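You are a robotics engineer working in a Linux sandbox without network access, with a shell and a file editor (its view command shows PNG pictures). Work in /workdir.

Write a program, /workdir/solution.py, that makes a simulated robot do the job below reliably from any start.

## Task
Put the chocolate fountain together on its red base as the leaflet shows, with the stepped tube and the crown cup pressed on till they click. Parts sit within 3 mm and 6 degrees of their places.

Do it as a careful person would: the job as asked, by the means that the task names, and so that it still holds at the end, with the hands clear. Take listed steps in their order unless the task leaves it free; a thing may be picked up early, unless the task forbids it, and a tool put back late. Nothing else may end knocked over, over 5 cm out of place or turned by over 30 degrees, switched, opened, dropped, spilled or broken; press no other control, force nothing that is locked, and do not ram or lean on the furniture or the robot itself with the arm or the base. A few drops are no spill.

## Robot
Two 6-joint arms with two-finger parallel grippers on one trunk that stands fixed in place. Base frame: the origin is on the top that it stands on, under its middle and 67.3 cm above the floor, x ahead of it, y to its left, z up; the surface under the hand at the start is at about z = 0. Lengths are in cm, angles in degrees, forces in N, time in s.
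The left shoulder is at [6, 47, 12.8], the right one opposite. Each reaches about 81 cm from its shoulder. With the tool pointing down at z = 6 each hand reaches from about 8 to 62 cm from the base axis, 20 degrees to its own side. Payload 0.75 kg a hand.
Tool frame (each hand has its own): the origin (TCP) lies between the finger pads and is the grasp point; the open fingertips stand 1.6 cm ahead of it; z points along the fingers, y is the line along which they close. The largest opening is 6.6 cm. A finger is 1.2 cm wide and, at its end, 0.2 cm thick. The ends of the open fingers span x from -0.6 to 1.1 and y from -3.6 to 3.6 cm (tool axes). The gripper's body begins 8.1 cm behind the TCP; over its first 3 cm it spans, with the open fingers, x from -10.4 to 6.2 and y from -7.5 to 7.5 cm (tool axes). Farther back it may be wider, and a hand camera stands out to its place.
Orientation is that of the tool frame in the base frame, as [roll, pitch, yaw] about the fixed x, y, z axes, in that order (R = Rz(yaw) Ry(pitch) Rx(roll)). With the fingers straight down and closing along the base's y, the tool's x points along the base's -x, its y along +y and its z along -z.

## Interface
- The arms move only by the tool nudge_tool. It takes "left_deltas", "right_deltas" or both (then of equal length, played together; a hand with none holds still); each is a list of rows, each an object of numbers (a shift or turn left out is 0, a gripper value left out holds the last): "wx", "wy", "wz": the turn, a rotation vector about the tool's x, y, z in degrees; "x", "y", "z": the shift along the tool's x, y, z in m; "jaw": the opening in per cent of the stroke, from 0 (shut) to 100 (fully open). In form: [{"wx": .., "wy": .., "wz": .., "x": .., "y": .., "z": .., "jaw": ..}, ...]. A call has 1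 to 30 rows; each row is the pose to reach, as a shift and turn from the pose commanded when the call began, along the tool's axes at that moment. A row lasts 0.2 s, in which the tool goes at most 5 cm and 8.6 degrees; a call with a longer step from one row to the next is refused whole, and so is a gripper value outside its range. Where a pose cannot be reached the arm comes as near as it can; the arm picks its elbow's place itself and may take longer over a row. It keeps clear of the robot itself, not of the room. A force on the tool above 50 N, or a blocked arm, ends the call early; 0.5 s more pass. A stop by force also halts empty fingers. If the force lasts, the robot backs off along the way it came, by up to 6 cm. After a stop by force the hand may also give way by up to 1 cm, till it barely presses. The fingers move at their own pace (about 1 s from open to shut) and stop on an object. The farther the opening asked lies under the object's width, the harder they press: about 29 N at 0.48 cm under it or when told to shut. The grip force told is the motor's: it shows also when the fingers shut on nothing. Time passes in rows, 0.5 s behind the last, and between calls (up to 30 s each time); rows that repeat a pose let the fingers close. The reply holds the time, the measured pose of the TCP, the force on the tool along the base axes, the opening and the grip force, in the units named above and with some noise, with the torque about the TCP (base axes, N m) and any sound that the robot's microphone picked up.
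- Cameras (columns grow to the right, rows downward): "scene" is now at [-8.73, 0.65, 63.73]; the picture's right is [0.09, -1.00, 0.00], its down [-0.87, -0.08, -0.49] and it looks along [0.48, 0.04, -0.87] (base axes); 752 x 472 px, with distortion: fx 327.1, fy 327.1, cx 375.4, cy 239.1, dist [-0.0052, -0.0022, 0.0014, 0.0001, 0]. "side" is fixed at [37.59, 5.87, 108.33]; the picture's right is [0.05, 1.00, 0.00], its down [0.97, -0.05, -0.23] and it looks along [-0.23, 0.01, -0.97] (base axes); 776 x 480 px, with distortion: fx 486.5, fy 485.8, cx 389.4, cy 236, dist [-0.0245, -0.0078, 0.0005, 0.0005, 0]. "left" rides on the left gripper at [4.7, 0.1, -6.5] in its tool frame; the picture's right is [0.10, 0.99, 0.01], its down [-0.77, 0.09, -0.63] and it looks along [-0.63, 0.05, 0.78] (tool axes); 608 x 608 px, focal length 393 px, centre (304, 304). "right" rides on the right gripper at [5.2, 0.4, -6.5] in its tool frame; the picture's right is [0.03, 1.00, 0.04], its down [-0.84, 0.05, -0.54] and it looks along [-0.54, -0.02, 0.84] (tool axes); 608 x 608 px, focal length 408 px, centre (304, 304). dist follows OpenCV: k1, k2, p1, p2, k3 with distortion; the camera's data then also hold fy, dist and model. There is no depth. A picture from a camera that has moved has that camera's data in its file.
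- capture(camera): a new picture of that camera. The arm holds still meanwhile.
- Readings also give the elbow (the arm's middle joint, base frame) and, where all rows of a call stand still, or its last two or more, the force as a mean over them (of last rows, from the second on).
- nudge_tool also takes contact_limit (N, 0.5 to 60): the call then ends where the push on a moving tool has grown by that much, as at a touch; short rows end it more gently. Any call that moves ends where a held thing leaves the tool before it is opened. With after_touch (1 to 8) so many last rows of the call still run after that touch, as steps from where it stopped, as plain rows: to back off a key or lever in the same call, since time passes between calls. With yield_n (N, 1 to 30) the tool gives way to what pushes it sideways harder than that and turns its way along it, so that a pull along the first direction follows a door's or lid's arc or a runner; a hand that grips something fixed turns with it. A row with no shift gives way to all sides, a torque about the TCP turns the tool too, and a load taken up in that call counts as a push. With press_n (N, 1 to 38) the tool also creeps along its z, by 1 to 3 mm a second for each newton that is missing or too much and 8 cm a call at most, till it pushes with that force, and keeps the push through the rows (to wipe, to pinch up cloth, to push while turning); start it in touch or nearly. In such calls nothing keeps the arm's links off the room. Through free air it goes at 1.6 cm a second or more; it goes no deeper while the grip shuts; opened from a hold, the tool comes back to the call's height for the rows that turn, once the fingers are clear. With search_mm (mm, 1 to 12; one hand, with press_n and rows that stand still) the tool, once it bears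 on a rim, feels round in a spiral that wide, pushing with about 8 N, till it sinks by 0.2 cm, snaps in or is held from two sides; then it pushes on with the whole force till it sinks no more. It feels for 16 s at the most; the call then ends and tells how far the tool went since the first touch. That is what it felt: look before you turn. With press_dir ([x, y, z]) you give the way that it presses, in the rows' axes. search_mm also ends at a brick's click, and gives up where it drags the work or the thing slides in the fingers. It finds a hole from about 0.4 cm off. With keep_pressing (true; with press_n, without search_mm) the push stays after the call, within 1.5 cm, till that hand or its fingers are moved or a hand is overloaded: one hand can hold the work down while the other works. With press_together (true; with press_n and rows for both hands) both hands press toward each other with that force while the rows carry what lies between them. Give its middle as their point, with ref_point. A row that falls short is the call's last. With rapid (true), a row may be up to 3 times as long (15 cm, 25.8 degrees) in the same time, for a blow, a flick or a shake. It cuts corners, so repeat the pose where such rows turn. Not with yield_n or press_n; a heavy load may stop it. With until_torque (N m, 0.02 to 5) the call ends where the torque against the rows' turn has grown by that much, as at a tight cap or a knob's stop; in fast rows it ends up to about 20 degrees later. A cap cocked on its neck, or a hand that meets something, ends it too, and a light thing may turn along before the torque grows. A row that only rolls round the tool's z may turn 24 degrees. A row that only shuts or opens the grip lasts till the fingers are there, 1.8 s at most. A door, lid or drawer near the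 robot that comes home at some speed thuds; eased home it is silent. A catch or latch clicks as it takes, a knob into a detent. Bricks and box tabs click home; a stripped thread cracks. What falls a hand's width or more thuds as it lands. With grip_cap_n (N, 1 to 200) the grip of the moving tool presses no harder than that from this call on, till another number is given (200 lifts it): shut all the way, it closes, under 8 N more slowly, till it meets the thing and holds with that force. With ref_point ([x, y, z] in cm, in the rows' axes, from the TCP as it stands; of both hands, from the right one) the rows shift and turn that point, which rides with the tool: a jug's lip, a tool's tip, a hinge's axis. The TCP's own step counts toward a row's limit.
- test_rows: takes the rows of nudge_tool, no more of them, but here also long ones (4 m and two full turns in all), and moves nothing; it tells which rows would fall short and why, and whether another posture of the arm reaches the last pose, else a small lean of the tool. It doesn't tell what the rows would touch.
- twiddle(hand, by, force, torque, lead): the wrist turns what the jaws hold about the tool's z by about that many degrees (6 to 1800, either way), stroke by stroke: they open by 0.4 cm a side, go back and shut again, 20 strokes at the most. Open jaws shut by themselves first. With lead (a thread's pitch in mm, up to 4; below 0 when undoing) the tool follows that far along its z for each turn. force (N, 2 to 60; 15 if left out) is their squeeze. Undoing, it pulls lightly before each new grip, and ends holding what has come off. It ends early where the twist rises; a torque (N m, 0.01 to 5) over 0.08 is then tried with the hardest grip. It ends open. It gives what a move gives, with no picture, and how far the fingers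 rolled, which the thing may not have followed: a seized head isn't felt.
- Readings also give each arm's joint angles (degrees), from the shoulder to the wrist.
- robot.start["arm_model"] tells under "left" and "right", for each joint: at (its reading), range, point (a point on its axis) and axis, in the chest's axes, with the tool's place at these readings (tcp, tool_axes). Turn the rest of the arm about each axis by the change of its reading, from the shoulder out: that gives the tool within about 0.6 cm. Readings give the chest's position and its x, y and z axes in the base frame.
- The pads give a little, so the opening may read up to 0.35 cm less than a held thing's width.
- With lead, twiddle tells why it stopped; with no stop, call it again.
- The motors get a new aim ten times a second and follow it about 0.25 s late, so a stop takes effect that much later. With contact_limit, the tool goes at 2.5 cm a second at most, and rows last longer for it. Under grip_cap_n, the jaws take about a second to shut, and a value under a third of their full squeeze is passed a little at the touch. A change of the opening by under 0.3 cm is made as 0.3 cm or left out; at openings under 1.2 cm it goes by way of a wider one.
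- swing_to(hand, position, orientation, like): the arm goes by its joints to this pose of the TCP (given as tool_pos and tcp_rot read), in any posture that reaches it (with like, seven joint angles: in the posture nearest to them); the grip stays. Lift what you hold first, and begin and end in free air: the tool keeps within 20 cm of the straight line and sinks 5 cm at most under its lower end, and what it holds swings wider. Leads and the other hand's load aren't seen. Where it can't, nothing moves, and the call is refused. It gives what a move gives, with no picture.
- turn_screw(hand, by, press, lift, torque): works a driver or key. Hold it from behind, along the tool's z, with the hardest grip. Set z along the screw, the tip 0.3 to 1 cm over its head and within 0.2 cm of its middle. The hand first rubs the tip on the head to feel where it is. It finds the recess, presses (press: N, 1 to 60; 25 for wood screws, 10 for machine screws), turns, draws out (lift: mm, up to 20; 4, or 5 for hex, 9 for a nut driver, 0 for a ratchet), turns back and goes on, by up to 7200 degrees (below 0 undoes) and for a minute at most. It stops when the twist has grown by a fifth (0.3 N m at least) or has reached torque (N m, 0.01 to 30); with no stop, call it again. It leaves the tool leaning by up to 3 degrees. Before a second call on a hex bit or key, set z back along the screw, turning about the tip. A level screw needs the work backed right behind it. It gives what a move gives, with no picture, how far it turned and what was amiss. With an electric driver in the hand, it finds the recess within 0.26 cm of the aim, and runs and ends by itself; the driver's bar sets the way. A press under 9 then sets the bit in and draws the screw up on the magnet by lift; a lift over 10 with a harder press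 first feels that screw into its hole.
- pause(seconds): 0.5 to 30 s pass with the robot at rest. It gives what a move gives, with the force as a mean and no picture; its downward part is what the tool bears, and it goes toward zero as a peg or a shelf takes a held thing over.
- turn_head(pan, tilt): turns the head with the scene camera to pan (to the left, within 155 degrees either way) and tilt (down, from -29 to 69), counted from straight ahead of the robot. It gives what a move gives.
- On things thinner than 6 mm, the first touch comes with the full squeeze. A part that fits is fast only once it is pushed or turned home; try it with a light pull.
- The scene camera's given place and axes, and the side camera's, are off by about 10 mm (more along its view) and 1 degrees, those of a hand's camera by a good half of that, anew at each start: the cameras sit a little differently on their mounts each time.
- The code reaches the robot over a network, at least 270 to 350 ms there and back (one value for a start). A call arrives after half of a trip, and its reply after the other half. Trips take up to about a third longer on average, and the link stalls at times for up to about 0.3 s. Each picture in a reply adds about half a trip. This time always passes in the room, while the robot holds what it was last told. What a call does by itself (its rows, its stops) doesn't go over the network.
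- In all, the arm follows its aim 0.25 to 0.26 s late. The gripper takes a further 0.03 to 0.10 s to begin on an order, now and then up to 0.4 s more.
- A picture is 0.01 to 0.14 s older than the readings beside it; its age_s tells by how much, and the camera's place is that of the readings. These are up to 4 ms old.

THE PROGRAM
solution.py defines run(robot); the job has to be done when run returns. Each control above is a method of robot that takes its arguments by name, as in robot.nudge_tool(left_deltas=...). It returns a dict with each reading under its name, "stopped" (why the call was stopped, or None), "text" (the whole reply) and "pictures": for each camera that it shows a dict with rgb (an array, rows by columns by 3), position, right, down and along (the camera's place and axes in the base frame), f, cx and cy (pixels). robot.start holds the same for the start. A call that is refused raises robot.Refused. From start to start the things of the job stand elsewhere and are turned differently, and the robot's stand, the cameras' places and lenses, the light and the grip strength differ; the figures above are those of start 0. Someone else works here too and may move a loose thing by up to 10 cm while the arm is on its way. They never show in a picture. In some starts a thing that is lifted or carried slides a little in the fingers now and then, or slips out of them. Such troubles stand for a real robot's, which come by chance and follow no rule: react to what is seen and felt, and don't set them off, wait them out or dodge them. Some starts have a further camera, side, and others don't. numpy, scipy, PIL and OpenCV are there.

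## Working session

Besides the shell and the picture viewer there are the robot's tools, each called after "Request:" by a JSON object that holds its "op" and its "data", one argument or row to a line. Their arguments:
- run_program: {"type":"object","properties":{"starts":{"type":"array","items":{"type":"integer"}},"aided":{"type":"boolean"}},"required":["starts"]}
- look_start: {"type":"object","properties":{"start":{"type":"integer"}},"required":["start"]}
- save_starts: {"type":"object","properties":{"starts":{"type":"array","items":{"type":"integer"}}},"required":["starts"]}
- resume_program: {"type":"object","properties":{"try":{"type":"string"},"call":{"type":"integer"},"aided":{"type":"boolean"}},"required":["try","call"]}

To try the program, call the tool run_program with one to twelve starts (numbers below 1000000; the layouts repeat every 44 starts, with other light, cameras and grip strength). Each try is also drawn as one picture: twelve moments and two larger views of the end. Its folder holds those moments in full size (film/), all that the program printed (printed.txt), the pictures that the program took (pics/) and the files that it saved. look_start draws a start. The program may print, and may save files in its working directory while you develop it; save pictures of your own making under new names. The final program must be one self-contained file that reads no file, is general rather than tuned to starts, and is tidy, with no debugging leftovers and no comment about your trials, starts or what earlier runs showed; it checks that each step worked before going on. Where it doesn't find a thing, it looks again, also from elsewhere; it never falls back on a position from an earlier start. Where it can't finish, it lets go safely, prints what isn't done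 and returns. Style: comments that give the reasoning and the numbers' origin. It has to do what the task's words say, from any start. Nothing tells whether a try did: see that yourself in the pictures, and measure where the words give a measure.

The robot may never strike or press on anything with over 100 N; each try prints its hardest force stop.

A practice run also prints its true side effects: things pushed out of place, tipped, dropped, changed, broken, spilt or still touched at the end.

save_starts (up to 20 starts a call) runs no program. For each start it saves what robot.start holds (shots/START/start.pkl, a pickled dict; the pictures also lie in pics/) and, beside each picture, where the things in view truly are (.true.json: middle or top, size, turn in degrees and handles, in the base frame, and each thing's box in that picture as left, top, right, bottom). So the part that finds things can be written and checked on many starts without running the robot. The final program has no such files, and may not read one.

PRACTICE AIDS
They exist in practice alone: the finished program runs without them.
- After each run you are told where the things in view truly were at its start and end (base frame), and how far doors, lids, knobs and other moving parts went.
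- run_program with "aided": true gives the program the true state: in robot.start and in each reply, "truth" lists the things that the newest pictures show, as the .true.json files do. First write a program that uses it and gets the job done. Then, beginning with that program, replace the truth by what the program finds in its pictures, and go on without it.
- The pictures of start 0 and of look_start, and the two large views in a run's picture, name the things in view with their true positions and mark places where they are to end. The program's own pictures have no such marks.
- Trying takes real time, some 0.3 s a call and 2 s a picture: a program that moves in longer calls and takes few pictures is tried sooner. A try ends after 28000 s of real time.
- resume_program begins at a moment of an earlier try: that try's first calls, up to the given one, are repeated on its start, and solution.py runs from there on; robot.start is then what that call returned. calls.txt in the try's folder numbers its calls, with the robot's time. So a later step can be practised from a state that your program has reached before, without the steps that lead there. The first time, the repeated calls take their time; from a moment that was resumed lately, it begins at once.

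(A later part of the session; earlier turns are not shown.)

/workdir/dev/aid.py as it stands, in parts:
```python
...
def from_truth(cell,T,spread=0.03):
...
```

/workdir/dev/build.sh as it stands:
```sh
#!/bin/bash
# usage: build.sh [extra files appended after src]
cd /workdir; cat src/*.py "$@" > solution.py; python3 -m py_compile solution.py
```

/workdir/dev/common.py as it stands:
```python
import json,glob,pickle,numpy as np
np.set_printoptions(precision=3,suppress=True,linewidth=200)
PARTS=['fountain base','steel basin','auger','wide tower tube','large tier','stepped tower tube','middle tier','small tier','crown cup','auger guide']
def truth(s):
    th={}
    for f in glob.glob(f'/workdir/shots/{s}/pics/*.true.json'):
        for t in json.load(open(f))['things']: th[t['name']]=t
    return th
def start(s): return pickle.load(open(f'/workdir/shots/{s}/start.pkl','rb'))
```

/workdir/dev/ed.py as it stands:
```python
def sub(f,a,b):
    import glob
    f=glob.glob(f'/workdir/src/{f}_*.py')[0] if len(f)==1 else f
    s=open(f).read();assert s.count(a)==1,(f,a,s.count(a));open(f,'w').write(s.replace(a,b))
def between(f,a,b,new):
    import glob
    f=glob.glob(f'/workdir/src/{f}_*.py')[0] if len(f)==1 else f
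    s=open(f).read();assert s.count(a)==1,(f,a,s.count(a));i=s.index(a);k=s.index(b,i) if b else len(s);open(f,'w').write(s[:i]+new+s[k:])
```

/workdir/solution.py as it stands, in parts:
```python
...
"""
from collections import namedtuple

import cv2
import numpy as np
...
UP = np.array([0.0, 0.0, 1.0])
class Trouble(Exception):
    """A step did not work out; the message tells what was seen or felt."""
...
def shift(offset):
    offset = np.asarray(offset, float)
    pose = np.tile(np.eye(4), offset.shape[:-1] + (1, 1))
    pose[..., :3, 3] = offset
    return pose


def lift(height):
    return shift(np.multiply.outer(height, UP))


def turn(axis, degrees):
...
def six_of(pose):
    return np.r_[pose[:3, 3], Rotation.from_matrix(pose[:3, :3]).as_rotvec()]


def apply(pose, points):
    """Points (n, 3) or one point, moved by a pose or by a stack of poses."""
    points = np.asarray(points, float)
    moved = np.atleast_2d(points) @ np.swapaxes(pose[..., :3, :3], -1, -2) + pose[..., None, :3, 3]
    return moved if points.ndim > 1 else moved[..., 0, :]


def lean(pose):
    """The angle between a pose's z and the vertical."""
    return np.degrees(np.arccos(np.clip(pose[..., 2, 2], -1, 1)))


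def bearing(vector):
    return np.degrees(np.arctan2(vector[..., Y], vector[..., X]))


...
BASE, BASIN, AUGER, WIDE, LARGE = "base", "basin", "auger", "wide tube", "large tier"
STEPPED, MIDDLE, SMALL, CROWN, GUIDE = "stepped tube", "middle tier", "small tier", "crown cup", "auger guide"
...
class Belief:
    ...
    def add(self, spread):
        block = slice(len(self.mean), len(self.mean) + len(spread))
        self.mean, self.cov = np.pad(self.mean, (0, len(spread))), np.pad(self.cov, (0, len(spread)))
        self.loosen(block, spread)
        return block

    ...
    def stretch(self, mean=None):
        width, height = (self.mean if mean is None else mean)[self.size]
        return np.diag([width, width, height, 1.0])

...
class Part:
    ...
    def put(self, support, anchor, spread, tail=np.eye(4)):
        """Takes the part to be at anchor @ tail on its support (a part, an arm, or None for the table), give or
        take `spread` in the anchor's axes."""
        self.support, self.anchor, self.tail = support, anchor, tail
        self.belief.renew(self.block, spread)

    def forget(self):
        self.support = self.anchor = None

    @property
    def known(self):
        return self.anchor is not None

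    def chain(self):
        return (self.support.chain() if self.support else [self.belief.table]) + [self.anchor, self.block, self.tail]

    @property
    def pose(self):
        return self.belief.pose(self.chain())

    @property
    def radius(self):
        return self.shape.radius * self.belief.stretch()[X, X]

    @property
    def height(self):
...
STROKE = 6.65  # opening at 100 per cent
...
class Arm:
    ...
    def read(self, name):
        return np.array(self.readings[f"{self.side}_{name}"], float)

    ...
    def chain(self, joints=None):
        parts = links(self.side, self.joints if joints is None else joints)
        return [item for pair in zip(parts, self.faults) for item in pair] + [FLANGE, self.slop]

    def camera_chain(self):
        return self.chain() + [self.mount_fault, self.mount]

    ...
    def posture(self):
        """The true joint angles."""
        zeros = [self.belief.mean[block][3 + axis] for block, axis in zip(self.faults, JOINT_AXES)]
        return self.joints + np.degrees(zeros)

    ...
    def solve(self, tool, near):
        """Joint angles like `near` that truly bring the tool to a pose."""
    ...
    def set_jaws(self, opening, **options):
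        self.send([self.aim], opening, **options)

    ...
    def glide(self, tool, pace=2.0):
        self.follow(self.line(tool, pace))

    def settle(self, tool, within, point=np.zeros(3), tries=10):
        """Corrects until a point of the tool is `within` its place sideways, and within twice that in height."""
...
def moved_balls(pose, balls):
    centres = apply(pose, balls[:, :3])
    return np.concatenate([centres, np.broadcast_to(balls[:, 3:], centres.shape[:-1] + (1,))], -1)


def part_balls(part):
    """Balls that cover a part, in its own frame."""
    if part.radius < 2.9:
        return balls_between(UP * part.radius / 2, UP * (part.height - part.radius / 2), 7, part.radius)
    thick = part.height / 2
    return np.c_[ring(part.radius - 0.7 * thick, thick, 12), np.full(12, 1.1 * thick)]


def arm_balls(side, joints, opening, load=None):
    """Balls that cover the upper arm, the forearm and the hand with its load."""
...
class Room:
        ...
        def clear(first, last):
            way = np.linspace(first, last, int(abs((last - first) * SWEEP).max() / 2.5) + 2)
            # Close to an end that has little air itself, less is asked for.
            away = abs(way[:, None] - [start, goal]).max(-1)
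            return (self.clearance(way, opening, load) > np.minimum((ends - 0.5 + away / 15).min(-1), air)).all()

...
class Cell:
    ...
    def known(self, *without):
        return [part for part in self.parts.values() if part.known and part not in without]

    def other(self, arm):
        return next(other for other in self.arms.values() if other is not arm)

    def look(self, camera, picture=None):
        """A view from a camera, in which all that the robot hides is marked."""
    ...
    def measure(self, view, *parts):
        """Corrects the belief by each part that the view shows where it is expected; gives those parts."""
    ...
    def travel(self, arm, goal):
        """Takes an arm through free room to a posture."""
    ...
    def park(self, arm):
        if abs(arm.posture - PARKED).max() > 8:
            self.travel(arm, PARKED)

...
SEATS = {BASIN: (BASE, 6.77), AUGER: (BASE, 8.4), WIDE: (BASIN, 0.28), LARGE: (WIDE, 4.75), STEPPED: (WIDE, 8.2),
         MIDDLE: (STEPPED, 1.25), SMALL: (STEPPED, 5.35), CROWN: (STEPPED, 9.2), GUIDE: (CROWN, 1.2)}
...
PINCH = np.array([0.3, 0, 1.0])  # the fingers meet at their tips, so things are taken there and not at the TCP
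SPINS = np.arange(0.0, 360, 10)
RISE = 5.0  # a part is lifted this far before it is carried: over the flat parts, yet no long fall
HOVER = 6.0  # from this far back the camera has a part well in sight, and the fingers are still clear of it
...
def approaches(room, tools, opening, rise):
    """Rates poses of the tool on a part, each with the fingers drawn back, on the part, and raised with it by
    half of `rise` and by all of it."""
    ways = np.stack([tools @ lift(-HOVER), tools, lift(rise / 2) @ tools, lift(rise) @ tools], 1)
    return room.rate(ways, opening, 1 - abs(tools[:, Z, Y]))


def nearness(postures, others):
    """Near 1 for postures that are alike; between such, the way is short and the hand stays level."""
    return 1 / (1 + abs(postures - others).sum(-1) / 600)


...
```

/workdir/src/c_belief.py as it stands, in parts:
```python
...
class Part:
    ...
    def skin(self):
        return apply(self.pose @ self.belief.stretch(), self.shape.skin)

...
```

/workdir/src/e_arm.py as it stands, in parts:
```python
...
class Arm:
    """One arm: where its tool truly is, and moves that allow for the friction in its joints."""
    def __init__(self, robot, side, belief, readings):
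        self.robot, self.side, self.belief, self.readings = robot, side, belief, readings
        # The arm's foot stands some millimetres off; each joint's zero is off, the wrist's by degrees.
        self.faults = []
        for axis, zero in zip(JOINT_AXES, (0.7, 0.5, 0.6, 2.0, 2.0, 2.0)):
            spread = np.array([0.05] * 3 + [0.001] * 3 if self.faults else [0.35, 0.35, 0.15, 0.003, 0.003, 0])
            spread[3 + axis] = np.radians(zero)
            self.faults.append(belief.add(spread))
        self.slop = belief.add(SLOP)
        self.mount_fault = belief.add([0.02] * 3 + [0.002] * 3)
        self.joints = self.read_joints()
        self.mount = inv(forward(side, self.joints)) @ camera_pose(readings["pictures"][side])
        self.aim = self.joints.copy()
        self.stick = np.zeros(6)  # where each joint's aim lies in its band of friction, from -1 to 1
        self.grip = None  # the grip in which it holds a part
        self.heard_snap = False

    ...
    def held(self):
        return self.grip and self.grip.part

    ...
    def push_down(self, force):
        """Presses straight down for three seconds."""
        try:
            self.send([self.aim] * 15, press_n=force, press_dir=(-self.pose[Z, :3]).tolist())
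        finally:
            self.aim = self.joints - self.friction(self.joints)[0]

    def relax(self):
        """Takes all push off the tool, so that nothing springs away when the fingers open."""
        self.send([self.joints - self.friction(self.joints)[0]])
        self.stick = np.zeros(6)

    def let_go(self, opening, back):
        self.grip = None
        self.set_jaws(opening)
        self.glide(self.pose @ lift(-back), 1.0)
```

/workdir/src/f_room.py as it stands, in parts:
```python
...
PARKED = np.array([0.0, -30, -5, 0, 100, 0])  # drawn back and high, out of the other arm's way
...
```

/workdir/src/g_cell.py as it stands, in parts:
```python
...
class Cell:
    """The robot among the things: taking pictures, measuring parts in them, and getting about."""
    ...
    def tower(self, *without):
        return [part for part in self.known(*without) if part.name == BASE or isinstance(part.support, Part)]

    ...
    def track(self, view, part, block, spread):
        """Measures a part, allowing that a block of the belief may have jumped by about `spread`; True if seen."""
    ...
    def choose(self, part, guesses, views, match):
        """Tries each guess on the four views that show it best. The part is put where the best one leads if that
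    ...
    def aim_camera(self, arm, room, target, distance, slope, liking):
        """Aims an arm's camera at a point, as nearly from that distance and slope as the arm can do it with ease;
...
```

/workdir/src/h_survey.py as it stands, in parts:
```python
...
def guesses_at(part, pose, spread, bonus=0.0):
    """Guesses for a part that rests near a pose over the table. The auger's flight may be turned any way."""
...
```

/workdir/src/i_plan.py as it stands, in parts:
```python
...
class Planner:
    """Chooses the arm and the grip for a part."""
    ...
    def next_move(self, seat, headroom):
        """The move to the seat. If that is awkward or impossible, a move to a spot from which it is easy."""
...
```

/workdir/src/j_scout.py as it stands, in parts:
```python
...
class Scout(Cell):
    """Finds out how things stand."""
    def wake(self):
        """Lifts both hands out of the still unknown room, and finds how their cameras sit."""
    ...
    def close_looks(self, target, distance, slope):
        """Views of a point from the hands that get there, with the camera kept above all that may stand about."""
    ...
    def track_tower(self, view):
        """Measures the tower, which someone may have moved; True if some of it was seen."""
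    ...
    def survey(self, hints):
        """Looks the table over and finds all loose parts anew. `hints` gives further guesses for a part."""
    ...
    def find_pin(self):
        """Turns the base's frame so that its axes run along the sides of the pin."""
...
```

```bash
cd /workdir && cat > src/k_job.py <<'EOF'
# ---------------------------------------------------------------------------------------------- lowering

# Heights of a part's foot over its seat at which it has to find its way over or into something.
GATES = {BASIN: (1.65,), AUGER: (1.7,), WIDE: (17.2, 1.35), LARGE: (2.3,), STEPPED: (9.0, 1.05),
         MIDDLE: (7.0, 3.8), SMALL: (3.3,), CROWN: (1.05,), GUIDE: (2.6,)}
SLIDE = [0.4, 0.08, 0.4, 0.04, 0.15, 0.05]  # how far a part may slide and swing between the fingertips


class Descent:
    """Lowers the part in a hand straight down to a place, which is given as a chain."""

    def __init__(self, cell, arm, place):
        self.cell, self.arm, self.part, self.place = cell, arm, arm.held, place
        self.twist = 0.0

    @property
    def offset(self):
        return (self.part.pose - self.cell.belief.pose(self.place))[:3, 3]

    @property
    def height(self):
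        return self.offset[Z]

    def tool(self, height):
        return lift(height) @ self.cell.belief.pose(self.place) @ turn(Z, self.twist) @ inv(self.arm.in_hand)

    def observe(self):
        """Measures part and tower with both hands' cameras."""
        cell, seen = self.cell, False
        for arm in (self.arm, cell.other(self.arm)):
            view = cell.look(arm.side)
            seen |= cell.track(view, self.part, self.part.block, SLIDE)
            cell.measure(view, *cell.tower())
        return seen

    def centre(self, height, within):
        for _ in range(3):
            self.arm.settle(self.tool(height), within, self.arm.in_hand[:3, 3])
            if self.observe() and norm(self.offset[:2]) < 1.3 * within:
                break

    def rise(self, goal):
        for height in np.arange(goal, self.height, -1.5)[::-1]:
            self.arm.glide(self.tool(height), 0.5)

    def sink(self, goal, step, patience):
        """Goes down by steps until the part is at a height or stays held up. The arm pushes with about 10 N for
        each cm that it lags, so when held up it presses on only a little, and rubs round in a widening spiral."""
        mark, stalls = self.height, 0
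        while self.height > goal and stalls < patience:
            rub = shift(apply(turn(Z, 135 * stalls), [0.035 * stalls, 0, 0]))
            self.arm.glide(rub @ self.tool(max(self.height - (0.06 if stalls else step), goal - 0.2)), 0.6 * step)
            mark, stalls = (self.height, 0) if self.height < mark - 0.15 else (mark, stalls + 1)

    def lower(self, goal, step):
        """Sinks to a height. A part that is held up is lifted and centred anew; the auger is also turned, in case
        its socket has missed the corners of the pin."""
        for twist in (0, 15, -15, 30, -30, 45):
            if twist:
                self.twist = twist * (self.part.name == AUGER)
                self.centre(self.height + 0.6, 0.07)
            self.sink(goal, step, patience=7)
            self.observe()
            if self.height < goal + 0.2:
                return
        raise Trouble(f"the {self.part.name} is held up {self.height:.1f} cm over its seat")

    def thread(self):
        """Takes the part down through its gates to the seat."""
        gates = np.multiply(GATES[self.part.name], self.cell.belief.stretch()[Z, Z])
        for gate, goal in zip(gates, [*(gates[:-1] - 1), 0.2]):
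            if self.height > gate:
                self.lower(gate + 0.8, step=1.0)
                self.centre(gate + 0.5, 0.07)
            if self.height > goal:
                self.lower(goal, step=0.4)


# ----------------------------------------------------------------------------------------------- the job

CLICKING = (STEPPED, CROWN)
PLAY = [0.05, 0.05, 0.03, 0.004, 0.004, 0]  # how a part that is home may stand off its seat
ASKEW = [0.15, 0.15, 0.6, 0.06, 0.06, 0]  # and one that is not


@contextmanager
def reported():
    """Tells of a trouble and goes on."""
    try:
        yield
    except Trouble as trouble:
        print(f"Trouble: {trouble}.")


class Job(Scout):
    """Builds the tower, part by part."""

    def __init__(self, robot):
        super().__init__(robot)
        self.clicked = set()

    def over_seat(self, part, height=0.0):
        """What a part sits on, and the pose on that of its seat or of a gate."""
        below, seat = SEATS[part.name]
        return self.parts[below], lift((seat + height) * self.belief.stretch()[Z, Z])

    def seat(self, part):
        below, anchor = self.over_seat(part)
        return below.pose @ anchor

    def headroom(self, part):
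        """How far over its seat a part has to be to clear the tower."""
        return max(other.pose[Z, 3] + other.height for other in self.tower(part)) + 2.5 - self.seat(part)[Z, 3]

    def is_home(self, part):
        """Within the task's 3 mm and 6 degrees, with a margin for the cameras' error, and clicked if it clicks."""
        if part not in self.tower() or part.name in CLICKING and part not in self.clicked:
            return False
        offset = inv(self.seat(part)) @ part.pose
        return norm(offset[:3, 3]) < 0.27 and lean(offset) < 4.5

    def reach_for(self, part):
        """Brings a hand before a part and looks closely. The move is planned anew if the part lies otherwise."""
        for _ in range(3):
            expected, move = part.pose, Planner(self, part).next_move(self.seat(part), self.headroom(part))
            self.park(self.other(move.arm))
            move.arm.set_jaws(move.grip.opening)
            self.travel(move.arm, move.hover)
            view = self.look(move.arm.side)
            self.measure(view, *self.tower())
            if not part.support:
                poses = [lift(-self.table) @ expected]
                if 45 < lean(expected) < 135:  # from afar, the two ends of a lying part look much alike
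                    middle = shift(apply(poses[0], UP * part.height / 2))
                    poses.append(middle @ turn(Z, 180) @ inv(middle) @ poses[0])
                self.choose(part, [guess for pose in poses for guess in guesses_at(part, pose, 0.7)], [view], SURE)
                if not part.known:
                    raise Trouble(f"the {part.name} is not where it was")
            change = six_of(inv(expected) @ part.pose)
            if norm(change[:3]) < 1.5 and np.degrees(norm(change[3:])) < 10:
                return move
        raise Trouble(f"the looks at the {part.name} do not agree")

    def pick(self, move):
        arm, grip, part = move.arm, move.grip, move.grip.part
        for back, within in ((2.5, 0.3), (0, 0.1)):
            tool = grip.tool(part.pose, move.spin) @ lift(-back)
            arm.glide(tool, 1.0)
            arm.settle(tool, within, PINCH)
            if not self.track(self.look(arm.side), part, part.block, [0.5, 0.5, 0, 0, 0, 0.05]) and back:
                part.forget()
                raise Trouble(f"the {part.name} is not before the fingers")
        arm.settle(grip.tool(part.pose, move.spin), 0.12, PINCH)
        arm.set_jaws(0)
        if not -0.45 < arm.opening - grip.width < 0.2:  # the pads give by up to 0.35
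            part.forget()
            raise Trouble(f"the fingers closed to {arm.opening} cm, which does not fit the {part.name}")
        on_table = not part.support
        part.put(arm, grip.in_hand, [0.2, 0.05, 0.2, 0.04, 0.08, 0.2 * (part.name == AUGER)],
                 lift(-grip.height) @ turn(Z, -move.spin))
        arm.grip, arm.heard_snap = grip, False
        self.measure(self.look(arm.side), part)
        if on_table:
            arm.glide(lift(RISE) @ arm.pose, 1.0)
            self.track(self.look(arm.side), part, part.block, SLIDE)

    def bring(self, arm, poses, height):
        """Carries the part in a hand to a height over the easiest of some poses, and gives that pose."""
        self.park(self.other(arm))
        ways = approaches(self.room(arm), poses @ inv(arm.in_hand), arm.grip.opening, height)
        if not len(ways.ease):
            raise Trouble(f"the {arm.held.name} cannot be brought there as it lies in the fingers")
        best = np.argmax(ways.ease * nearness(ways.postures[:, -1], arm.posture))
        self.travel(arm, ways.postures[best, -1])
        return poses[ways.index[best]]

    def watch(self, descent):
        """Brings the free hand's camera to the side. The holding hand's camera judges distance badly, so the free
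        one should look across its line of sight, along the way that its fingers close."""
        arm, part, helper = descent.arm, descent.part, self.other(descent.arm)
        tools = [descent.tool(descent.height / 2), descent.tool(0), descent.tool(0) @ lift(-HOVER)]
        swept = arm_balls(arm.side, np.array([arm.posture] + [arm.solve(tool, arm.joints) for tool in tools]),
                          STROKE, arm.load)
        room = self.room(helper)
        room.balls = np.vstack([room.balls, *(balls.reshape(-1, 4) + [0, 0, 0, 2] for balls in swept)])
        target = apply(self.seat(part), min(self.headroom(part) / 2, 7) * UP)

        def crosswise(places):
            sight = (places - target)[:, :2]
            return 0.3 + abs(sight @ tools[1][:2, Y]) / norm(sight, axis=1)

        slope = {BASIN: 55, AUGER: 40, WIDE: 40}.get(part.name, 20)  # it has to see over the basin's rim
        helper.set_jaws(STROKE)
        self.aim_camera(helper, room, target, 20, slope, crosswise)
        self.track_tower(self.look(helper.side))

    def is_threaded(self, part):
        offset = (inv(self.seat(part)) @ part.pose)[:3, 3]
        return norm(offset[:2]) < 2 and offset[Z] < self.headroom(part) - 1.5

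    def descent(self, arm, pose):
        """The descent to the seat of the part in a hand, turned about its axis as in `pose`."""
        below, anchor = self.over_seat(arm.held)
        return Descent(self, arm, below.chain() + [anchor, turn(Z, bearing((inv(below.pose) @ pose)[:3, X]))])

    def assemble(self, arm):
        """Puts the part in a hand on its seat, and presses it home if it clicks."""
        part, pose = arm.held, arm.held.pose
        for _ in range(3):
            seat = self.seat(part)
            if not self.is_threaded(part):
                pose = self.bring(arm, seat @ turn(Z, SPINS[::9] if part.name == AUGER else SPINS), self.headroom(part))
            descent = self.descent(arm, pose)
            self.watch(descent)
            if norm((self.seat(part) - seat)[:3, 3]) < 2:
                break
        descent.observe()
        descent.centre(min(descent.height, self.headroom(part) - 1), 0.25)
        descent.thread()
        for force in (24, 31, 38) if part.name in CLICKING else ():  # a push fit takes up to about 28 N
            if not arm.heard_snap:
                arm.push_down(force)
        arm.relax()
        arm.grip = None
        spread = np.add(PLAY, np.multiply([0, 0, 0, 0.01, 0.01, 0.2], part.name == AUGER))
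        part.put(*self.over_seat(part), spread, turn(Z, bearing((inv(self.seat(part)) @ part.pose)[:3, X])))

    def set_down(self, arm, spot):
        """Sets the part in a hand down on the table: at the spot or, without one, wherever there is room."""
        part, pose = arm.held, lift(self.table - arm.held.skin[:, Z].min()) @ arm.held.pose
        with reported():
            if self.is_threaded(part):
                self.descent(arm, part.pose).rise(self.headroom(part))
            spots = np.reshape(Planner(self, part).spots() if spot is None else spot, (-1, 1, 4, 4))
            pose = self.bring(arm, (spots @ turn(Z, SPINS)).reshape(-1, 4, 4), RISE)
            self.track(self.look(arm.side), part, part.block, SLIDE)
        if arm.held:
            descent = Descent(self, arm, [pose])
            descent.sink(1.2, step=1.0, patience=2)
            descent.sink(-1.0, step=0.3, patience=3)
            arm.relax()
            arm.grip = None
            part.put(*guesses_at(part, lift(-self.table) @ pose, 0.5)[0][1:])

    def inspect(self, part):
        """Measures how a part sits on the tower once the fingers are off it."""
        seen = False
        for side in self.arms:
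            view = self.look(side)
            self.measure(view, *self.tower(part))
            seen |= self.track(view, part, part.block, ASKEW)
        if not seen:
            part.forget()
            raise Trouble(f"the {part.name} is not seen on its seat")

    def attempt(self, part):
        """Picks a part up and puts it on the tower, or else down again. The hand ends empty and drawn back."""
        move = self.reach_for(part)
        try:
            with reported():
                self.pick(move)
                if move.spot is None:
                    self.assemble(move.arm)
            if move.arm.held:
                self.set_down(move.arm, move.spot)
        finally:
            if move.arm.heard_snap:
                self.clicked.add(part)
            move.arm.let_go(move.grip.opening, HOVER)
        if part in self.tower():
            self.inspect(part)

    def locate(self, part):
        """Looks for a part if its place is not known. Once handled, it may also have fallen onto the tower."""
        def perches(sought):
            heights = (0, *GATES[part.name]) if sought is part and part.name != BASE else ()
            return [Guess(0.35, *self.over_seat(part, height), ASKEW, turn(Z, spin))
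                    for height in heights for spin in part.spins]

        for _ in range(2):
            if not part.known:
                with reported():
                    self.survey(perches)
        if not part.known:
            raise Trouble(f"the {part.name} is nowhere to be seen")

    def install(self, part):
        for _ in range(7):
            self.locate(part)
            if self.is_home(part):
                return
            with reported():
                self.attempt(part)
        if not self.is_home(part):
            raise Trouble(f"the {part.name} does not get home")

    def work(self):
        self.wake()
        self.locate(self.parts[BASE])
        with reported():
            self.find_pin()
        for name in SEATS:
            self.install(self.parts[name])


def run(robot):
    job = Job(robot)
    with reported():
        job.work()
    for arm in job.arms.values():
        with reported():
            job.park(arm)
    missing = [name for name in SEATS if not job.is_home(job.parts[name])]
    print(f"Not done: {', '.join(missing)}." if missing else "The fountain is put together.")
EOF
python3 - <<'EOF'
import sys; sys.path.insert(0,'dev')
from ed import *
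sub('a','from collections import namedtuple\n','from collections import namedtuple\nfrom contextlib import contextmanager\n')
sub('e','''    @property
    def load(self):
        """Balls that cover what the hand holds, in tool axes."""
        return moved_balls(inv(self.pose) @ self.held.pose, part_balls(self.held)) if self.held else None
''','''    @property
    def in_hand(self):
        return inv(self.pose) @ self.held.pose

    @property
    def load(self):
        """Balls that cover what the hand holds, in tool axes."""
        return moved_balls(self.in_hand, part_balls(self.held)) if self.held else None
''')
sub('e','''        self.grip = None
        self.set_jaws(opening)''','''        self.grip, self.heard_snap = None, False
        self.set_jaws(opening)''')
sub('k','arm.grip, arm.heard_snap = grip, False','arm.grip = grip')
EOF
cat > dev/log.py <<'EOF'


# ---- development logging
np.set_printoptions(precision=2,suppress=True,linewidth=200)
import time as _time, builtins as _bi
_J=[None]
def _n(): return len(_J[0].robot.calls)-1
def print(*a,**k):
    if a and isinstance(a[0],str) and a[0].startswith(('Trouble','Not done','The fount')): a=('!',_n())+a
    _bi.print(*a,**k)
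def _wrap(cls,name,before=None,after=None):
    f=getattr(cls,name)
    def g(s,*a,**k):
        if before: before(s,*a,**k)
        r=f(s,*a,**k)
        if after: after(s,r,*a,**k)
        return r
    setattr(cls,name,g)
_S=[];_quiet=[0]
def _flush():
    if _S: print('   #',*_S);_S.clear()
def P(*a): _flush();print(*a)
def _q(d):
    def f(*a,**k): _quiet[0]=d
    return f
def _st(d): return f"{d.offset} lean {lean(inv(d.cell.belief.pose(d.place))@d.part.pose):.1f} F {d.arm.read('wrist_force')}"
def _fit(f,r,*a):
    if f.score is not None and not _quiet[0]: _S.append(f'{f.part.name[:4] if f.part.name!=GUIDE else "guid"} {f.score:.2f}')
def _look(s,r,c,*a):
    _flush()
    if not _quiet[0]: _S.append(f'{_n()} {c[0]}')
def _parts(s,*a):
    _quiet[0]=0;P('surveyed',_n(),'size',s.belief.mean[s.belief.size],'table',round(s.table,2),'cpu',round(_time.process_time()))
    for p in s.known(): P('   ',p.name,apply(p.pose,UP*p.height/2),round(lean(p.pose)),'tower' if p.support else '')
_wrap(Cell,'__init__',after=lambda s,r,*a:_J.__setitem__(0,s))
_wrap(Fit,'__init__',after=_fit)
_wrap(Cell,'look',after=_look)
_wrap(Scout,'survey',_q(1),_parts)
_wrap(Survey,'find',after=lambda s,r,p,m,h:P('  find',p.name,_n(),m,p.known,np.array(r[:3]).round().tolist()) if m!=SURE or not p.known else 0)
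_wrap(Scout,'find_pin',after=lambda s,r:P('pin',round(bearing(s.parts[BASE].pose[:3,X])%90)))
_wrap(Planner,'next_move',after=lambda s,m,*a:P('==',s.part.name,_n(),m.arm.side,m.grip.slope,f'ease {m.ease:.2f}',m.hover.round(),'' if m.spot is None else f'RELAY {m.spot[:3,3]}','cpu',round(_time.process_time())))
_wrap(Arm,'set_jaws',after=lambda s,r,o,**k:P(' gripped',_n(),s.opening,s.read('grasp_force')) if o==0 else 0)
_wrap(Job,'pick',after=lambda s,r,m:P(' picked',round(m.grip.width,2),s.belief.mean[m.grip.part.block]*[1,1,1,57,57,57]))
_wrap(Job,'bring',after=lambda s,r,a,*x:P(' brought',_n(),a.posture.round()))
_wrap(Cell,'aim_camera',after=lambda s,r,a,room,t,*x:P(' aimed',a.side,r,a.posture.round(),(s.belief.pose(a.camera_chain())[:3,3]-t).round()))
_wrap(Descent,'observe',after=lambda d,r:P(' seen' if r else ' UNSEEN',_st(d),'hand',d.cell.belief.mean[d.part.block]*[1,1,1,57,57,57]))
_D=[None]
_wrap(Descent,'sink',lambda d,*a,**k:_D.__setitem__(0,d),lambda d,r,g,*a,**k:(_D.__setitem__(0,None),P(' sunk' if d.height<=g else ' STALL',_n(),round(g,2),_st(d))))
_wrap(Arm,'glide',after=lambda s,r,*a:P('    down',_st(_D[0])) if _D[0] and _D[0].part is s.held else 0)
_wrap(Arm,'push_down',after=lambda s,r,f:P(' pressed',_n(),f,s.heard_snap,(inv(_J[0].seat(s.held))@s.held.pose)[:3,3] if s.held else s.pose[:3,3],s.read('wrist_force'),s.opening))
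_wrap(Job,'inspect',after=lambda s,r,p:P(' released',p.name,(inv(s.seat(p))@p.pose)[:3,3],f'lean {lean(p.pose):.1f}','HOME' if s.is_home(p) else 'NOT HOME'))
EOF
dev/build.sh dev/log.py dev/harness.py && python3 -m pyflakes solution.py 2>&1 | head
```

```text
python3.13: No module named pyflakes
```

```bash
cd /workdir && cat dev/feas.py dev/load.py dev/par.sh; ls shots/0 shots/0/pics; python3 -c "
import json;print(json.dumps(json.load(open('shots/0/pics/000_scene.true.json')))[:900])"; python3 -c "
import pickle
c=pickle.load(open('runs/017_start31/calls.pkl','rb'))
print({k:v for k,v in c[40][2].items() if k not in('text','truth')})"
```

```text
from load import *
exec(open('dev/aid.py').read())
import types,time
for s in range(int(sys.argv[1]),int(sys.argv[2])):
    c=Cell(types.SimpleNamespace(start=start(s)));from_truth(c,truth(s));out=[];t0=time.time()
    for n,(on,h) in SEATS.items():
        p=c.parts[n];sz=c.belief.stretch()[2,2];seat=c.parts[on].pose@lift(h*sz)
        if p.known:
            top=max(apply(q.pose,UP*q.height)[2] for q in c.known(p) if norm(q.pose[:2,3]-seat[:2,3])<1)
            R=[]
            for a in c.arms.values():
                room=c.room(a,p,other_at=PARKED)
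                for e in (GRIPS[n][2],*GRIPS[n][3]):
                    g=Grip(p,e);A=g.access(room,p.pose,8);B=g.access(room,seat,top+2-seat[2,3])
                    R.append((min(A.ease,B.ease)*g.liking,a.side[0],e,A.ease,B.ease))
            b=max(R);out.append(f'{b[1]}{b[2]:3d} {b[0]:.2f}' if b[0]>0 else f'!!{max(r[3] for r in R):.1f}/{max(r[4] for r in R):.1f}')
        else: out.append('    ?    ')
        p.put(c.parts[on],lift(h*sz),np.zeros(6))
    print(f'{s:2d}',' | '.join(out),c.parts[BASE].pose[:2,3].round(),round(time.time()-t0,1),flush=True)
import glob,sys
sys.path.insert(0,'/workdir/dev')
for _f in sorted(glob.glob('/workdir/src/*.py')): exec(compile(open(_f).read(),_f,'exec'))
from common import *
NAMES=dict(zip([BASE,BASIN,AUGER,WIDE,LARGE,STEPPED,MIDDLE,SMALL,CROWN,GUIDE],PARTS))
#!/bin/bash
# par.sh script args...: splits args over two processes
export OMP_NUM_THREADS=1 OPENBLAS_NUM_THREADS=1
s=$1;shift;n=$(( ($#+1)/2 ))
python3 $s "${@:1:$n}" > /tmp/a.txt 2>&1 & python3 $s "${@:$((n+1))}" > /tmp/b.txt 2>&1; wait; cat /tmp/a.txt /tmp/b.txt
shots/0:
pics
start.pkl

shots/0/pics:
000_left.json
000_left.png
000_left.true.json
000_right.json
000_right.png
000_right.true.json
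000_scene.json
000_scene.png
000_scene.true.json
000_side.json
000_side.png
000_side.true.json
{"time_s": 0.0, "things": [{"name": "fountain base", "centre": [14.9, 1.2, 4.8], "size": [15.2, 15.2, 9.7], "yaw": -93.0, "tilt": 0, "foot_top_z": [0.0, 9.6], "box": [346, 249, 421, 329]}, {"name": "steel basin", "centre": [39.9, 0.7, 2.2], "size": [16.0, 16.0, 4.4], "yaw": -107.0, "tilt": 0, "foot_top_z": [0.0, 4.4], "box": [360, 157, 429, 216]}, {"name": "auger", "centre": [21.9, -25.8, 10.3], "size": [2.1, 2.1, 18.0], "yaw": 81.0, "tilt": 0, "foot_top_z": [1.3, 19.3], "box": [511, 223, 559, 274]}, {"name": "wide tower tube", "centre": [29.3, -12.3, 4.4], "size": [5.0, 5.0, 8.8], "yaw": -54.0, "tilt": 0, "foot_top_z": [0.0, 8.8], "box": [437, 208, 466, 247]}, {"name": "large tier", "centre": [6.8, 28.9, 1.8], "size": [10.8, 10.8, 3.6], "yaw": 56.0, "tilt": 0, "foot_top_z": [0.0, 3.6], "box": [211, 293, 268, 348]}, {"name": "middle tier", "centre": [11.3, -31.3, 1.7], "size": [8.7, 8.7,
{'stopped': None, 'clock': 95.0, 'left_tool_pos': [23.3, 14.71, 1.42], 'left_tcp_rot': [-178.5, -15.4, -84.6], 'left_wrist_force': [-1.8, 1.9, 1.0], 'left_mean force': [-1.24, 2.28, 0.73], 'left_torque': [0.09, -0.06, -0.03], 'left_opening': 2.88, 'left_grasp_force': 33.1, 'left_joint angles': [58.9, 8.2, 0.0, 126.2, 10.2, 31.4, 146.4], 'left_elbow': [11.21, 38.31, 41.71], 'right_tool_pos': [28.94, -47.16, 41.1], 'right_tcp_rot': [-179.7, 25.0, -179.9], 'right_wrist_force': [1.4, -0.4, 0.8], 'right_mean force': [1.02, -0.46, 1.96], 'right_torque': [0.03, -0.05, 0.03], 'right_opening': 6.59, 'right_grasp_force': 0.0, 'right_joint angles': [-0.3, -30.1, 0.0, 84.5, -0.2, 100.7, -0.4], 'right_elbow': [-3.89, -46.99, 41.7], "left joints allow a turn about the tool's z of": [320.0, -30.0], 'chest position':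 [-0.01, -0.0, 12.79], 'chest axes': [[1.0, 0.0, 0.0], [0.0, 1.0, 0.0], [0.0, 0.0, 1.0]], 'head pan, tilt': [0.1, 58.0], 'pictures': {}}
```

```bash
cd /workdir && cat dev/common.py && cat > dev/dry.py <<'EOF'
"""dry run with perfect kinematics and stubbed vision"""
from load import *
exec(open('dev/aid.py').read())
import time,traceback
class Bot:
    class Refused(Exception): pass
    def __init__(s,st): s.start=st;s.rows=0;s.n=0
Arm.friction=lambda s,j:(np.zeros(6),np.full(6,1e-6))
def send(s,aims,opening=None,**o):
    s.robot.n+=1;s.robot.rows+=len(aims)
    new=aims[-1].copy()
    if s.held and opening is None:
        old=s.joints;s.joints=new
        if s.held.skin[:,Z].min()<J.table-.05: new=old
    s.aim=new.copy();s.joints=new.copy()
    if opening is not None: s.readings[s.side+'_opening']=opening or W[0]-.1
    if o.get('press_n'): s.heard_snap=True
Arm.send=send
Cell.look=lambda s,c:None
Cell.measure=lambda s,v,*p:list(p)
Cell.track=lambda *a:True
Cell.choose=lambda *a:None
Scout.track_tower=lambda *a:True
W=[0];out=[]
nm=Planner.next_move
def next_move(s,*a):
    m=nm(s,*a);W[0]=m.grip.width;out.append(f'| {m.arm.side[0]}{m.grip.slope} {m.ease:.2f}'+('' if m.spot is None else ' RELAY'));return m
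Planner.next_move=next_move
ac=Cell.aim_camera
def aim(s,arm,room,t,d,sl,lk):
    r=ac(s,arm,room,t,d,sl,lk);p=s.belief.pose(arm.camera_chain())[:3,3]
    out.append(f'({norm(p-t):.0f} {np.degrees(np.arcsin((p-t)[2]/norm(p-t))):.0f} {float(lk(p[None])[0]):.1f})' if r else '(NOVIEW)');return r
Cell.aim_camera=aim
for s in map(int,sys.argv[1:]):
    J=Job(Bot(start(s)));from_truth(J,truth(s));out.clear();t0=time.time()
    for a in J.arms.values(): a.joints=PARKED.copy();a.aim=PARKED.copy()
    try: list(J.close_looks(apply(J.parts[BASE].pose,10*UP),16,80))
    except Trouble as t: out.append(f'!!{t}')
    for n in SEATS:
        p=J.parts[n]
        for k in range(3):
            if p.known and not J.is_home(p):
                try: J.attempt(p)
                except Trouble as t: out.append(f'!!{t}')
        if not J.is_home(p): out.append('| ?' if not p.known else 'FAIL');p.put(*J.over_seat(p),np.zeros(6))
    print(s,*out,J.robot.n,J.robot.rows,round(time.time()-t0),flush=True)
EOF
dev/par.sh dev/dry.py 0 9
```

```text
import json,glob,pickle,numpy as np
np.set_printoptions(precision=3,suppress=True,linewidth=200)
PARTS=['fountain base','steel basin','auger','wide tower tube','large tier','stepped tower tube','middle tier','small tier','crown cup','auger guide']
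def truth(s):
    th={}
    for f in glob.glob(f'/workdir/shots/{s}/pics/*.true.json'):
        for t in json.load(open(f))['things']: th[t['name']]=t
    return th
def start(s): return pickle.load(open(f'/workdir/shots/{s}/start.pkl','rb'))
0 (16 80 1.0) (16 80 1.0) | r105 0.81 (32 67 1.3) | r45 0.76 (20 40 1.3) | r32 0.72 (20 40 1.0) | l35 0.65 (20 20 1.3) | r32 0.55 (20 20 1.3) | r42 0.60 (20 20 1.3) | r40 0.71 (20 20 1.3) | l60 0.63 (20 20 1.3) | l50 0.57 (20 20 1.3) 267 1975 7
9 (16 80 1.0) (16 80 1.0) | l123 0.54 (25 67 1.2) | r45 0.78 (20 40 1.3) | r25 0.64 (20 40 1.3) | r32 0.69 (20 20 1.3) !!neither arm gets at the stepped tube !!neither arm gets at the stepped tube !!neither arm gets at the stepped tube FAIL | l32 0.55 (20 20 1.3) | r40 0.73 (20 20 1.3) | l35 0.50 (20 20 1.3) | l32 0.39 (20 20 1.3) 227 1403 8
```

```bash
cd /workdir && sed -i "s/out.append(f'({norm(p-t):.0f} {np.degrees(np.arcsin((p-t)\[2\]\/norm(p-t))):.0f} {float(lk(p\[None\])\[0\]):.1f})' if r else '(NOVIEW)');return r/(not r or norm(p-t)>27 or lk(p[None])[0]<.9) and out.append(f'({norm(p-t):.0f} {np.degrees(np.arcsin((p-t)[2]\/norm(p-t))):.0f} {float(lk(p[None])[0]):.1f})' if r else '(NOVIEW)');return r/; s/except Trouble as t: out.append(f'!!{t}')\$/except Trouble as t: out.append(f'!!{t}'[:16])/" dev/dry.py && time dev/par.sh dev/dry.py $(seq 0 43)
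```

```text
0 | r105 0.81 (32 67 1.3) | r45 0.76 | r32 0.72 | l35 0.65 | r32 0.55 | r42 0.60 | r40 0.71 | l60 0.63 | l50 0.57 267 1975 7
1 | l105 0.74 (32 67 1.3) | r45 0.70 | r32 0.69 | l32 0.72 | r25 0.67 | r36 0.75 | r40 0.76 | r60 0.84 | l50 0.59 260 1758 5
2 | r123 0.55 | r45 0.82 | r32 0.71 | l32 0.66 | r32 0.58 | l36 0.69 | l40 0.62 | r60 0.76 | l40 0.45 261 1725 5
3 | l105 0.66 | r45 0.75 | r32 0.71 | l32 0.74 | r25 0.71 | r42 0.59 | r40 0.74 | l50 0.64 | l50 0.52 258 1725 4
4 | l112 0.62 | r45 0.73 | r32 0.74 | l32 0.72 | l32 0.18 | r36 0.73 | l40 0.73 | r60 0.61 | l50 0.55 264 1671 6
5 | l105 0.73 | r45 0.72 | l32 0.73 | l32 0.73 | r5 0.29 | r36 0.73 | l40 0.69 | r60 0.73 | l50 0.56 265 1790 6
6 | l123 0.38 | r45 0.77 | r25 0.70 | r35 0.59 | r5 0.31 | r36 0.73 | r48 0.72 | l35 0.47 | r50 0.59 264 1727 4
7 | l105 0.71 | r45 0.76 | r32 0.73 | l32 0.77 | r5 0.50 | l36 0.72 | l40 0.71 | l60 0.74 | r50 0.65 266 1740 5
8 | l118 0.57 | r45 0.86 | l25 0.66 | l32 0.74 | l25 0.44 | r36 0.74 | r40 0.78 | l42 0.59 | l40 0.45 261 1666 6
9 | l123 0.54 | r45 0.78 | r25 0.64 | r32 0.69 !!neither arm ge !!neither arm ge !!neither arm ge FAIL | l32 0.55 | r40 0.73 | l35 0.50 | l32 0.39 227 1403 7
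10 | l105 0.75 | r45 0.74 | r32 0.71 | r35 0.77 | r25 0.75 | r36 0.69 | l40 0.71 | l50 0.74 | l50 0.60 267 1638 5
11 | l123 0.53 | r5 0.47 | l25 0.58 | r32 0.33 RELAY | l29 0.65 | r5 0.53 | l32 0.66 | r40 0.34 RELAY | l34 0.67 | l35 0.54 | l40 0.42 304 1960 4
12 | r105 0.76 | r45 0.78 | r32 0.64 | r32 0.70 | l5 0.27 | l36 0.35 RELAY | r36 0.70 | r40 0.66 (20 10 0.9) | r60 0.78 | l50 0.30 RELAY | r50 0.61 303 2260 8
13 | l105 0.65 (32 67 1.3) | r45 0.79 | l25 0.61 | l32 0.74 | r12 0.49 | l36 0.61 | r40 0.69 | r60 0.78 | l50 0.54 256 1811 7
14 | l118 0.56 | r45 0.71 | r32 0.77 | l32 0.69 | r25 0.70 | r36 0.72 | l40 0.66 | r60 0.79 | l40 0.46 262 1685 5
15 | l105 0.76 | r45 0.74 | r32 0.58 | r35 0.74 | r25 0.66 | r36 0.73 | r40 0.71 | l60 0.72 | r40 0.54 267 1642 4
16 | r105 0.79 | r45 0.74 | r32 0.71 | l32 0.71 | r18 0.64 | r36 0.73 | r40 0.72 | l60 0.72 | r60 0.63 263 1711 5
17 | l105 0.77 (32 55 1.2) | r45 0.76 | r32 0.72 | l32 0.74 | r32 0.41 | r36 0.74 | r40 0.75 | l60 0.71 | l50 0.62 268 1807 5
18 | l105 0.75 (32 55 1.3) | r45 0.74 | r32 0.76 | l32 0.70 | r25 0.68 | r36 0.70 | r40 0.73 | l60 0.64 | l50 0.57 264 1720 5
19 | l105 0.73 | r45 0.85 | l32 0.75 | l32 0.74 | l5 0.58 | l36 0.74 | r40 0.74 | l50 0.62 | l50 0.57 258 1674 5
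20 | l112 0.60 | r45 0.72 | r32 0.72 | l32 0.75 | r25 0.67 | r36 0.73 | l40 0.67 | r60 0.72 | l50 0.56 260 1660 4
21 | r123 0.65 | r45 0.71 | l32 0.71 | l32 0.71 | r18 0.55 | r36 0.66 | r40 0.72 | l60 0.69 | l50 0.61 260 1746 7
22 | l105 0.66 | r45 0.77 | l32 0.68 | l32 0.76 | r12 0.64 | l36 0.76 | r40 0.74 | l60 0.69 | l50 0.55 259 1935 7
23 | l112 0.59 | r45 0.72 | r32 0.72 | l32 0.74 | r5 0.20 | r36 0.74 | l40 0.70 | l50 0.67 | l50 0.59 260 1598 6
24 | l123 0.50 | r45 0.75 | r25 0.71 | r32 0.79 | r25 0.70 | r36 0.68 | l34 0.62 | r50 0.64 | l40 0.37 266 1738 3
25 | l105 0.72 (32 55 1.3) | r15 0.50 | l32 0.77 | l32 0.75 | l5 0.19 | l36 0.75 | r40 0.30 RELAY | l40 0.76 | l60 0.80 | l60 0.20 286 1981 7
26 | l105 0.74 (32 67 1.3) | r45 0.69 | l25 0.73 | l32 0.78 | r5 0.40 | r36 0.62 | r40 0.75 | l60 0.73 | l50 0.60 263 1720 5
27 | l123 0.53 | r45 0.74 | r32 0.72 | r32 0.72 | l25 0.73 | r36 0.73 | r40 0.69 | l35 0.48 | l32 0.42 260 1697 5
28 | l105 0.72 | r45 0.76 | r32 0.73 | l32 0.76 !!neither arm ge !!neither arm ge !!neither arm ge FAIL | r36 0.67 | r40 0.74 | r60 0.81 | l50 0.54 226 1515 9
29 | l105 0.72 | r35 0.62 | r25 0.54 | l32 0.70 | l25 0.71 | l36 0.78 | l40 0.75 | l60 0.72 | l50 0.57 259 1774 4
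30 | l105 0.75 (32 67 1.3) | r45 0.71 | r32 0.72 | l32 0.72 | r5 0.57 | r36 0.75 | r40 0.72 | l60 0.74 | r50 0.63 259 1700 7
31 | l105 0.72 | r45 0.78 | r32 0.76 | l32 0.74 | r25 0.67 | r36 0.76 | l40 0.68 | r60 0.72 | l50 0.58 267 1767 6
32 | l105 0.71 | r45 0.80 | r32 0.69 | l29 0.45 | r25 0.73 | r36 0.77 | r40 0.76 | l60 0.61 | l50 0.61 261 1836 8
33 | l105 0.70 | r45 0.72 | r32 0.68 | r32 0.79 | r18 0.67 | r36 0.65 | l40 0.68 | l50 0.71 | l50 0.53 258 1696 4
34 | l118 0.52 | r45 0.78 | l25 0.64 | r32 0.75 | r25 0.65 | l36 0.73 | l40 0.66 | l42 0.56 | l40 0.45 261 1683 4
35 | l105 0.82 | r45 0.77 | r32 0.70 | l32 0.75 | r25 0.67 | r42 0.59 | r40 0.77 | l60 0.73 | l50 0.66 258 1767 6
36 | l105 0.71 | r45 0.80 | r32 0.74 | l32 0.73 | r32 0.47 | r36 0.72 | r40 0.78 | l60 0.71 | r50 0.65 261 1688 5
37 | l105 0.76 (32 55 1.3) | r45 0.70 | l32 0.67 | l32 0.70 | r5 0.55 | l36 0.74 | l40 0.64 | r42 0.60 | l50 0.59 264 1800 5
38 | l105 0.72 | r45 0.71 | r32 0.72 | l32 0.68 | r18 0.54 | r36 0.57 | l40 0.74 | r60 0.74 | l50 0.58 260 1735 5
39 | l105 0.73 | r45 0.70 | r32 0.67 | l32 0.75 | r12 0.57 | r36 0.79 | r40 0.72 | l60 0.68 | l50 0.57 260 1817 7
40 | l105 0.68 | r45 0.80 | r32 0.69 | r32 0.39 | l5 0.59 | r36 0.73 | l40 0.69 | r60 0.85 | l50 0.58 259 1747 5
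41 | l105 0.72 (32 67 1.3) | r45 0.79 | r32 0.72 | r32 0.73 | r25 0.56 | l36 0.74 | l40 0.69 | l60 0.67 | r50 0.57 263 1717 5
42 | l105 0.74 | r45 0.73 !!neither arm ge !!neither arm ge !!neither arm ge FAIL | r35 0.73 | r25 0.74 | r36 0.74 | r40 0.67 | l70 0.43 | l50 0.57 225 1508 5
43 | l105 0.76 (32 67 1.3) | r35 0.60 | l32 0.76 | l32 0.74 !!neither arm ge !!neither arm ge !!neither arm ge FAIL | r32 0.55 | l40 0.74 | l60 0.69 | l50 0.58 225 1521 10
real	2m9.905s
user	4m4.079s
sys	0m2.700s
```

Request:
{"op": "run_program", "data": {
  "starts": [1,3],
  "aided": true
}}

```text
start 1: the program ran to its end; ended at 792 s after 333 calls; force stops 0; side effects: fountain large was dropped, not set down; picture: runs/019_start1/film.png
truly, at the start (base frame, cm): fountain base middle [23.9, 3.2, 3.9], turned 121.0 degrees; steel basin middle [16.4, 26.3, 1.5], turned -162.0 degrees; auger middle [32.3, -39.8, 9.2], turned 92.0 degrees; wide tower tube middle [38.2, -29.9, 3.5], turned -24.0 degrees; large tier middle [40.5, 17.8, 1.1], turned -75.0 degrees; middle tier middle [61.3, -21.3, 1.0], turned 152.0 degrees; small tier middle [41.9, -13.4, 0.8], turned -137.0 degrees; auger guide middle [29.9, 33.1, 1.3], turned 140.0 degrees; stepped tower tube middle [19.9, -30.1, 1.1], turned -67.0 degrees; crown cup middle [52.8, -6.6, 0.6], turned 67.0 degrees; drying peg middle [32.3, -39.8, 0.7], turned -83.0 degrees; cream can middle [36.9, -53.7, 5.3], turned -117.0 degrees; leaflet middle [55.7, 27.6, 11.3], turned -85.0 degrees
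truly, at the end (base frame, cm): fountain base middle [23.8, 3.3, 3.9], turned 121.0 degrees; steel basin middle [22.2, 19.1, 1.5], turned 154.0 degrees; auger middle [-3.9, 28.9, 0.4], turned -8.0 degrees; wide tower tube middle [22.1, 23.4, 3.7], turned 13.0 degrees; large tier middle [36.6, 10.9, 1.1], turned -144.0 degrees; middle tier middle [61.3, -21.3, 1.0], turned 152.0 degrees; small tier middle [41.9, -13.4, 0.8], turned -137.0 degrees; auger guide middle [32.3, 31.2, 0.7], turned -46.0 degrees; stepped tower tube middle [19.9, -30.1, 1.1], turned -67.0 degrees; crown cup middle [52.8, -6.6, 0.6], turned 67.0 degrees; cream can middle [36.9, -53.7, 5.3], turned -117.0 degrees; drying peg middle [32.2, -39.9, 0.7], turned -83.0 degrees
! 298 Trouble: the left arm does not take the posture asked for.
! 301 Trouble: the left arm does not take the posture asked for.
! 316 Trouble: the left arm does not reach there.
! 321 Trouble: the left arm does not take the posture asked for.
! 325 Trouble: the left arm does not take the posture asked for.
! 329 Trouble: the left arm does not take the posture asked for.
! 329 Trouble: neither arm gets at the large tier.
! 329 Trouble: neither arm gets at the large tier.
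! 329 Trouble: neither arm gets at the large tier.
! 329 Trouble: the large tier does not get home.
! 333 Trouble: the left arm finds no free way.
! 333 Not done: large tier, stepped tube, middle tier, small tier, crown cup, auger guide.
real 678 cpu 105

start 3: the program ran to its end; ended at 894 s after 512 calls; force stops 0; side effects: none; picture: runs/019_start3/film.png
truly, at the start (base frame, cm): fountain base middle [36.0, -4.5, 4.2], turned 93.0 degrees; steel basin middle [24.1, 22.0, 1.8], turned 158.0 degrees; auger middle [29.4, -29.7, 9.3], turned -80.0 degrees; wide tower tube middle [21.0, -5.6, 3.8], turned 23.0 degrees; large tier middle [40.7, 15.8, 1.4], turned -86.0 degrees; middle tier middle [18.1, -35.7, 1.3], turned -81.0 degrees; small tier middle [46.8, -28.2, 1.2], turned 25.0 degrees; auger guide middle [27.8, 40.0, 1.6], turned 152.0 degrees; stepped tower tube middle [24.1, -19.4, 1.5], turned -175.0 degrees; crown cup middle [39.9, 28.6, 1.0], turned -122.0 degrees; drying peg middle [31.1, -29.5, 1.1], turned -111.0 degrees; can of lime seltzer middle [58.9, -6.2, 5.5], turned -2.0 degrees; clogged air filter middle [40.6, -51.0, 8.6], turned 121.0 degrees; leaflet middle [61.2, 31.8, 12.6], turned -99.0 degrees
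truly, at the end (base frame, cm): fountain base middle [36.0, -4.5, 4.2], turned 93.0 degrees; steel basin middle [35.9, -4.5, 7.8], turned 162.0 degrees; auger middle [36.0, -4.5, 15.4], turned -87.0 degrees; wide tower tube middle [36.0, -4.5, 10.0], turned -175.0 degrees; large tier middle [36.0, -4.5, 11.9], turned -110.0 degrees; middle tier middle [36.0, -4.4, 15.9], turned 41.0 degrees; small tier middle [46.8, -28.2, 1.2], turned 25.0 degrees; auger guide middle [27.8, 40.0, 1.6], turned 152.0 degrees; stepped tower tube middle [36.0, -4.5, 17.7], turned -58.0 degrees; crown cup middle [39.9, 28.6, 1.0], turned -122.0 degrees; paperback middle [41.0, 51.8, 6.8], turned -42.0 degrees
! 115 Trouble: the looks at the auger do not agree.
! 463 Trouble: the right arm does not take the posture asked for.
! 470 Trouble: the right arm does not take the posture asked for.
! 477 Trouble: the right arm does not take the posture asked for.
! 485 Trouble: the right arm does not take the posture asked for.
! 492 Trouble: the right arm does not take the posture asked for.
! 499 Trouble: the right arm does not take the posture asked for.
! 506 Trouble: the right arm does not take the posture asked for.
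! 506 Trouble: the small tier does not get home.
! 512 Trouble: the right arm does not take the posture asked for.
! 512 Not done: small tier, crown cup, auger guide.
real 806 cpu 81
```

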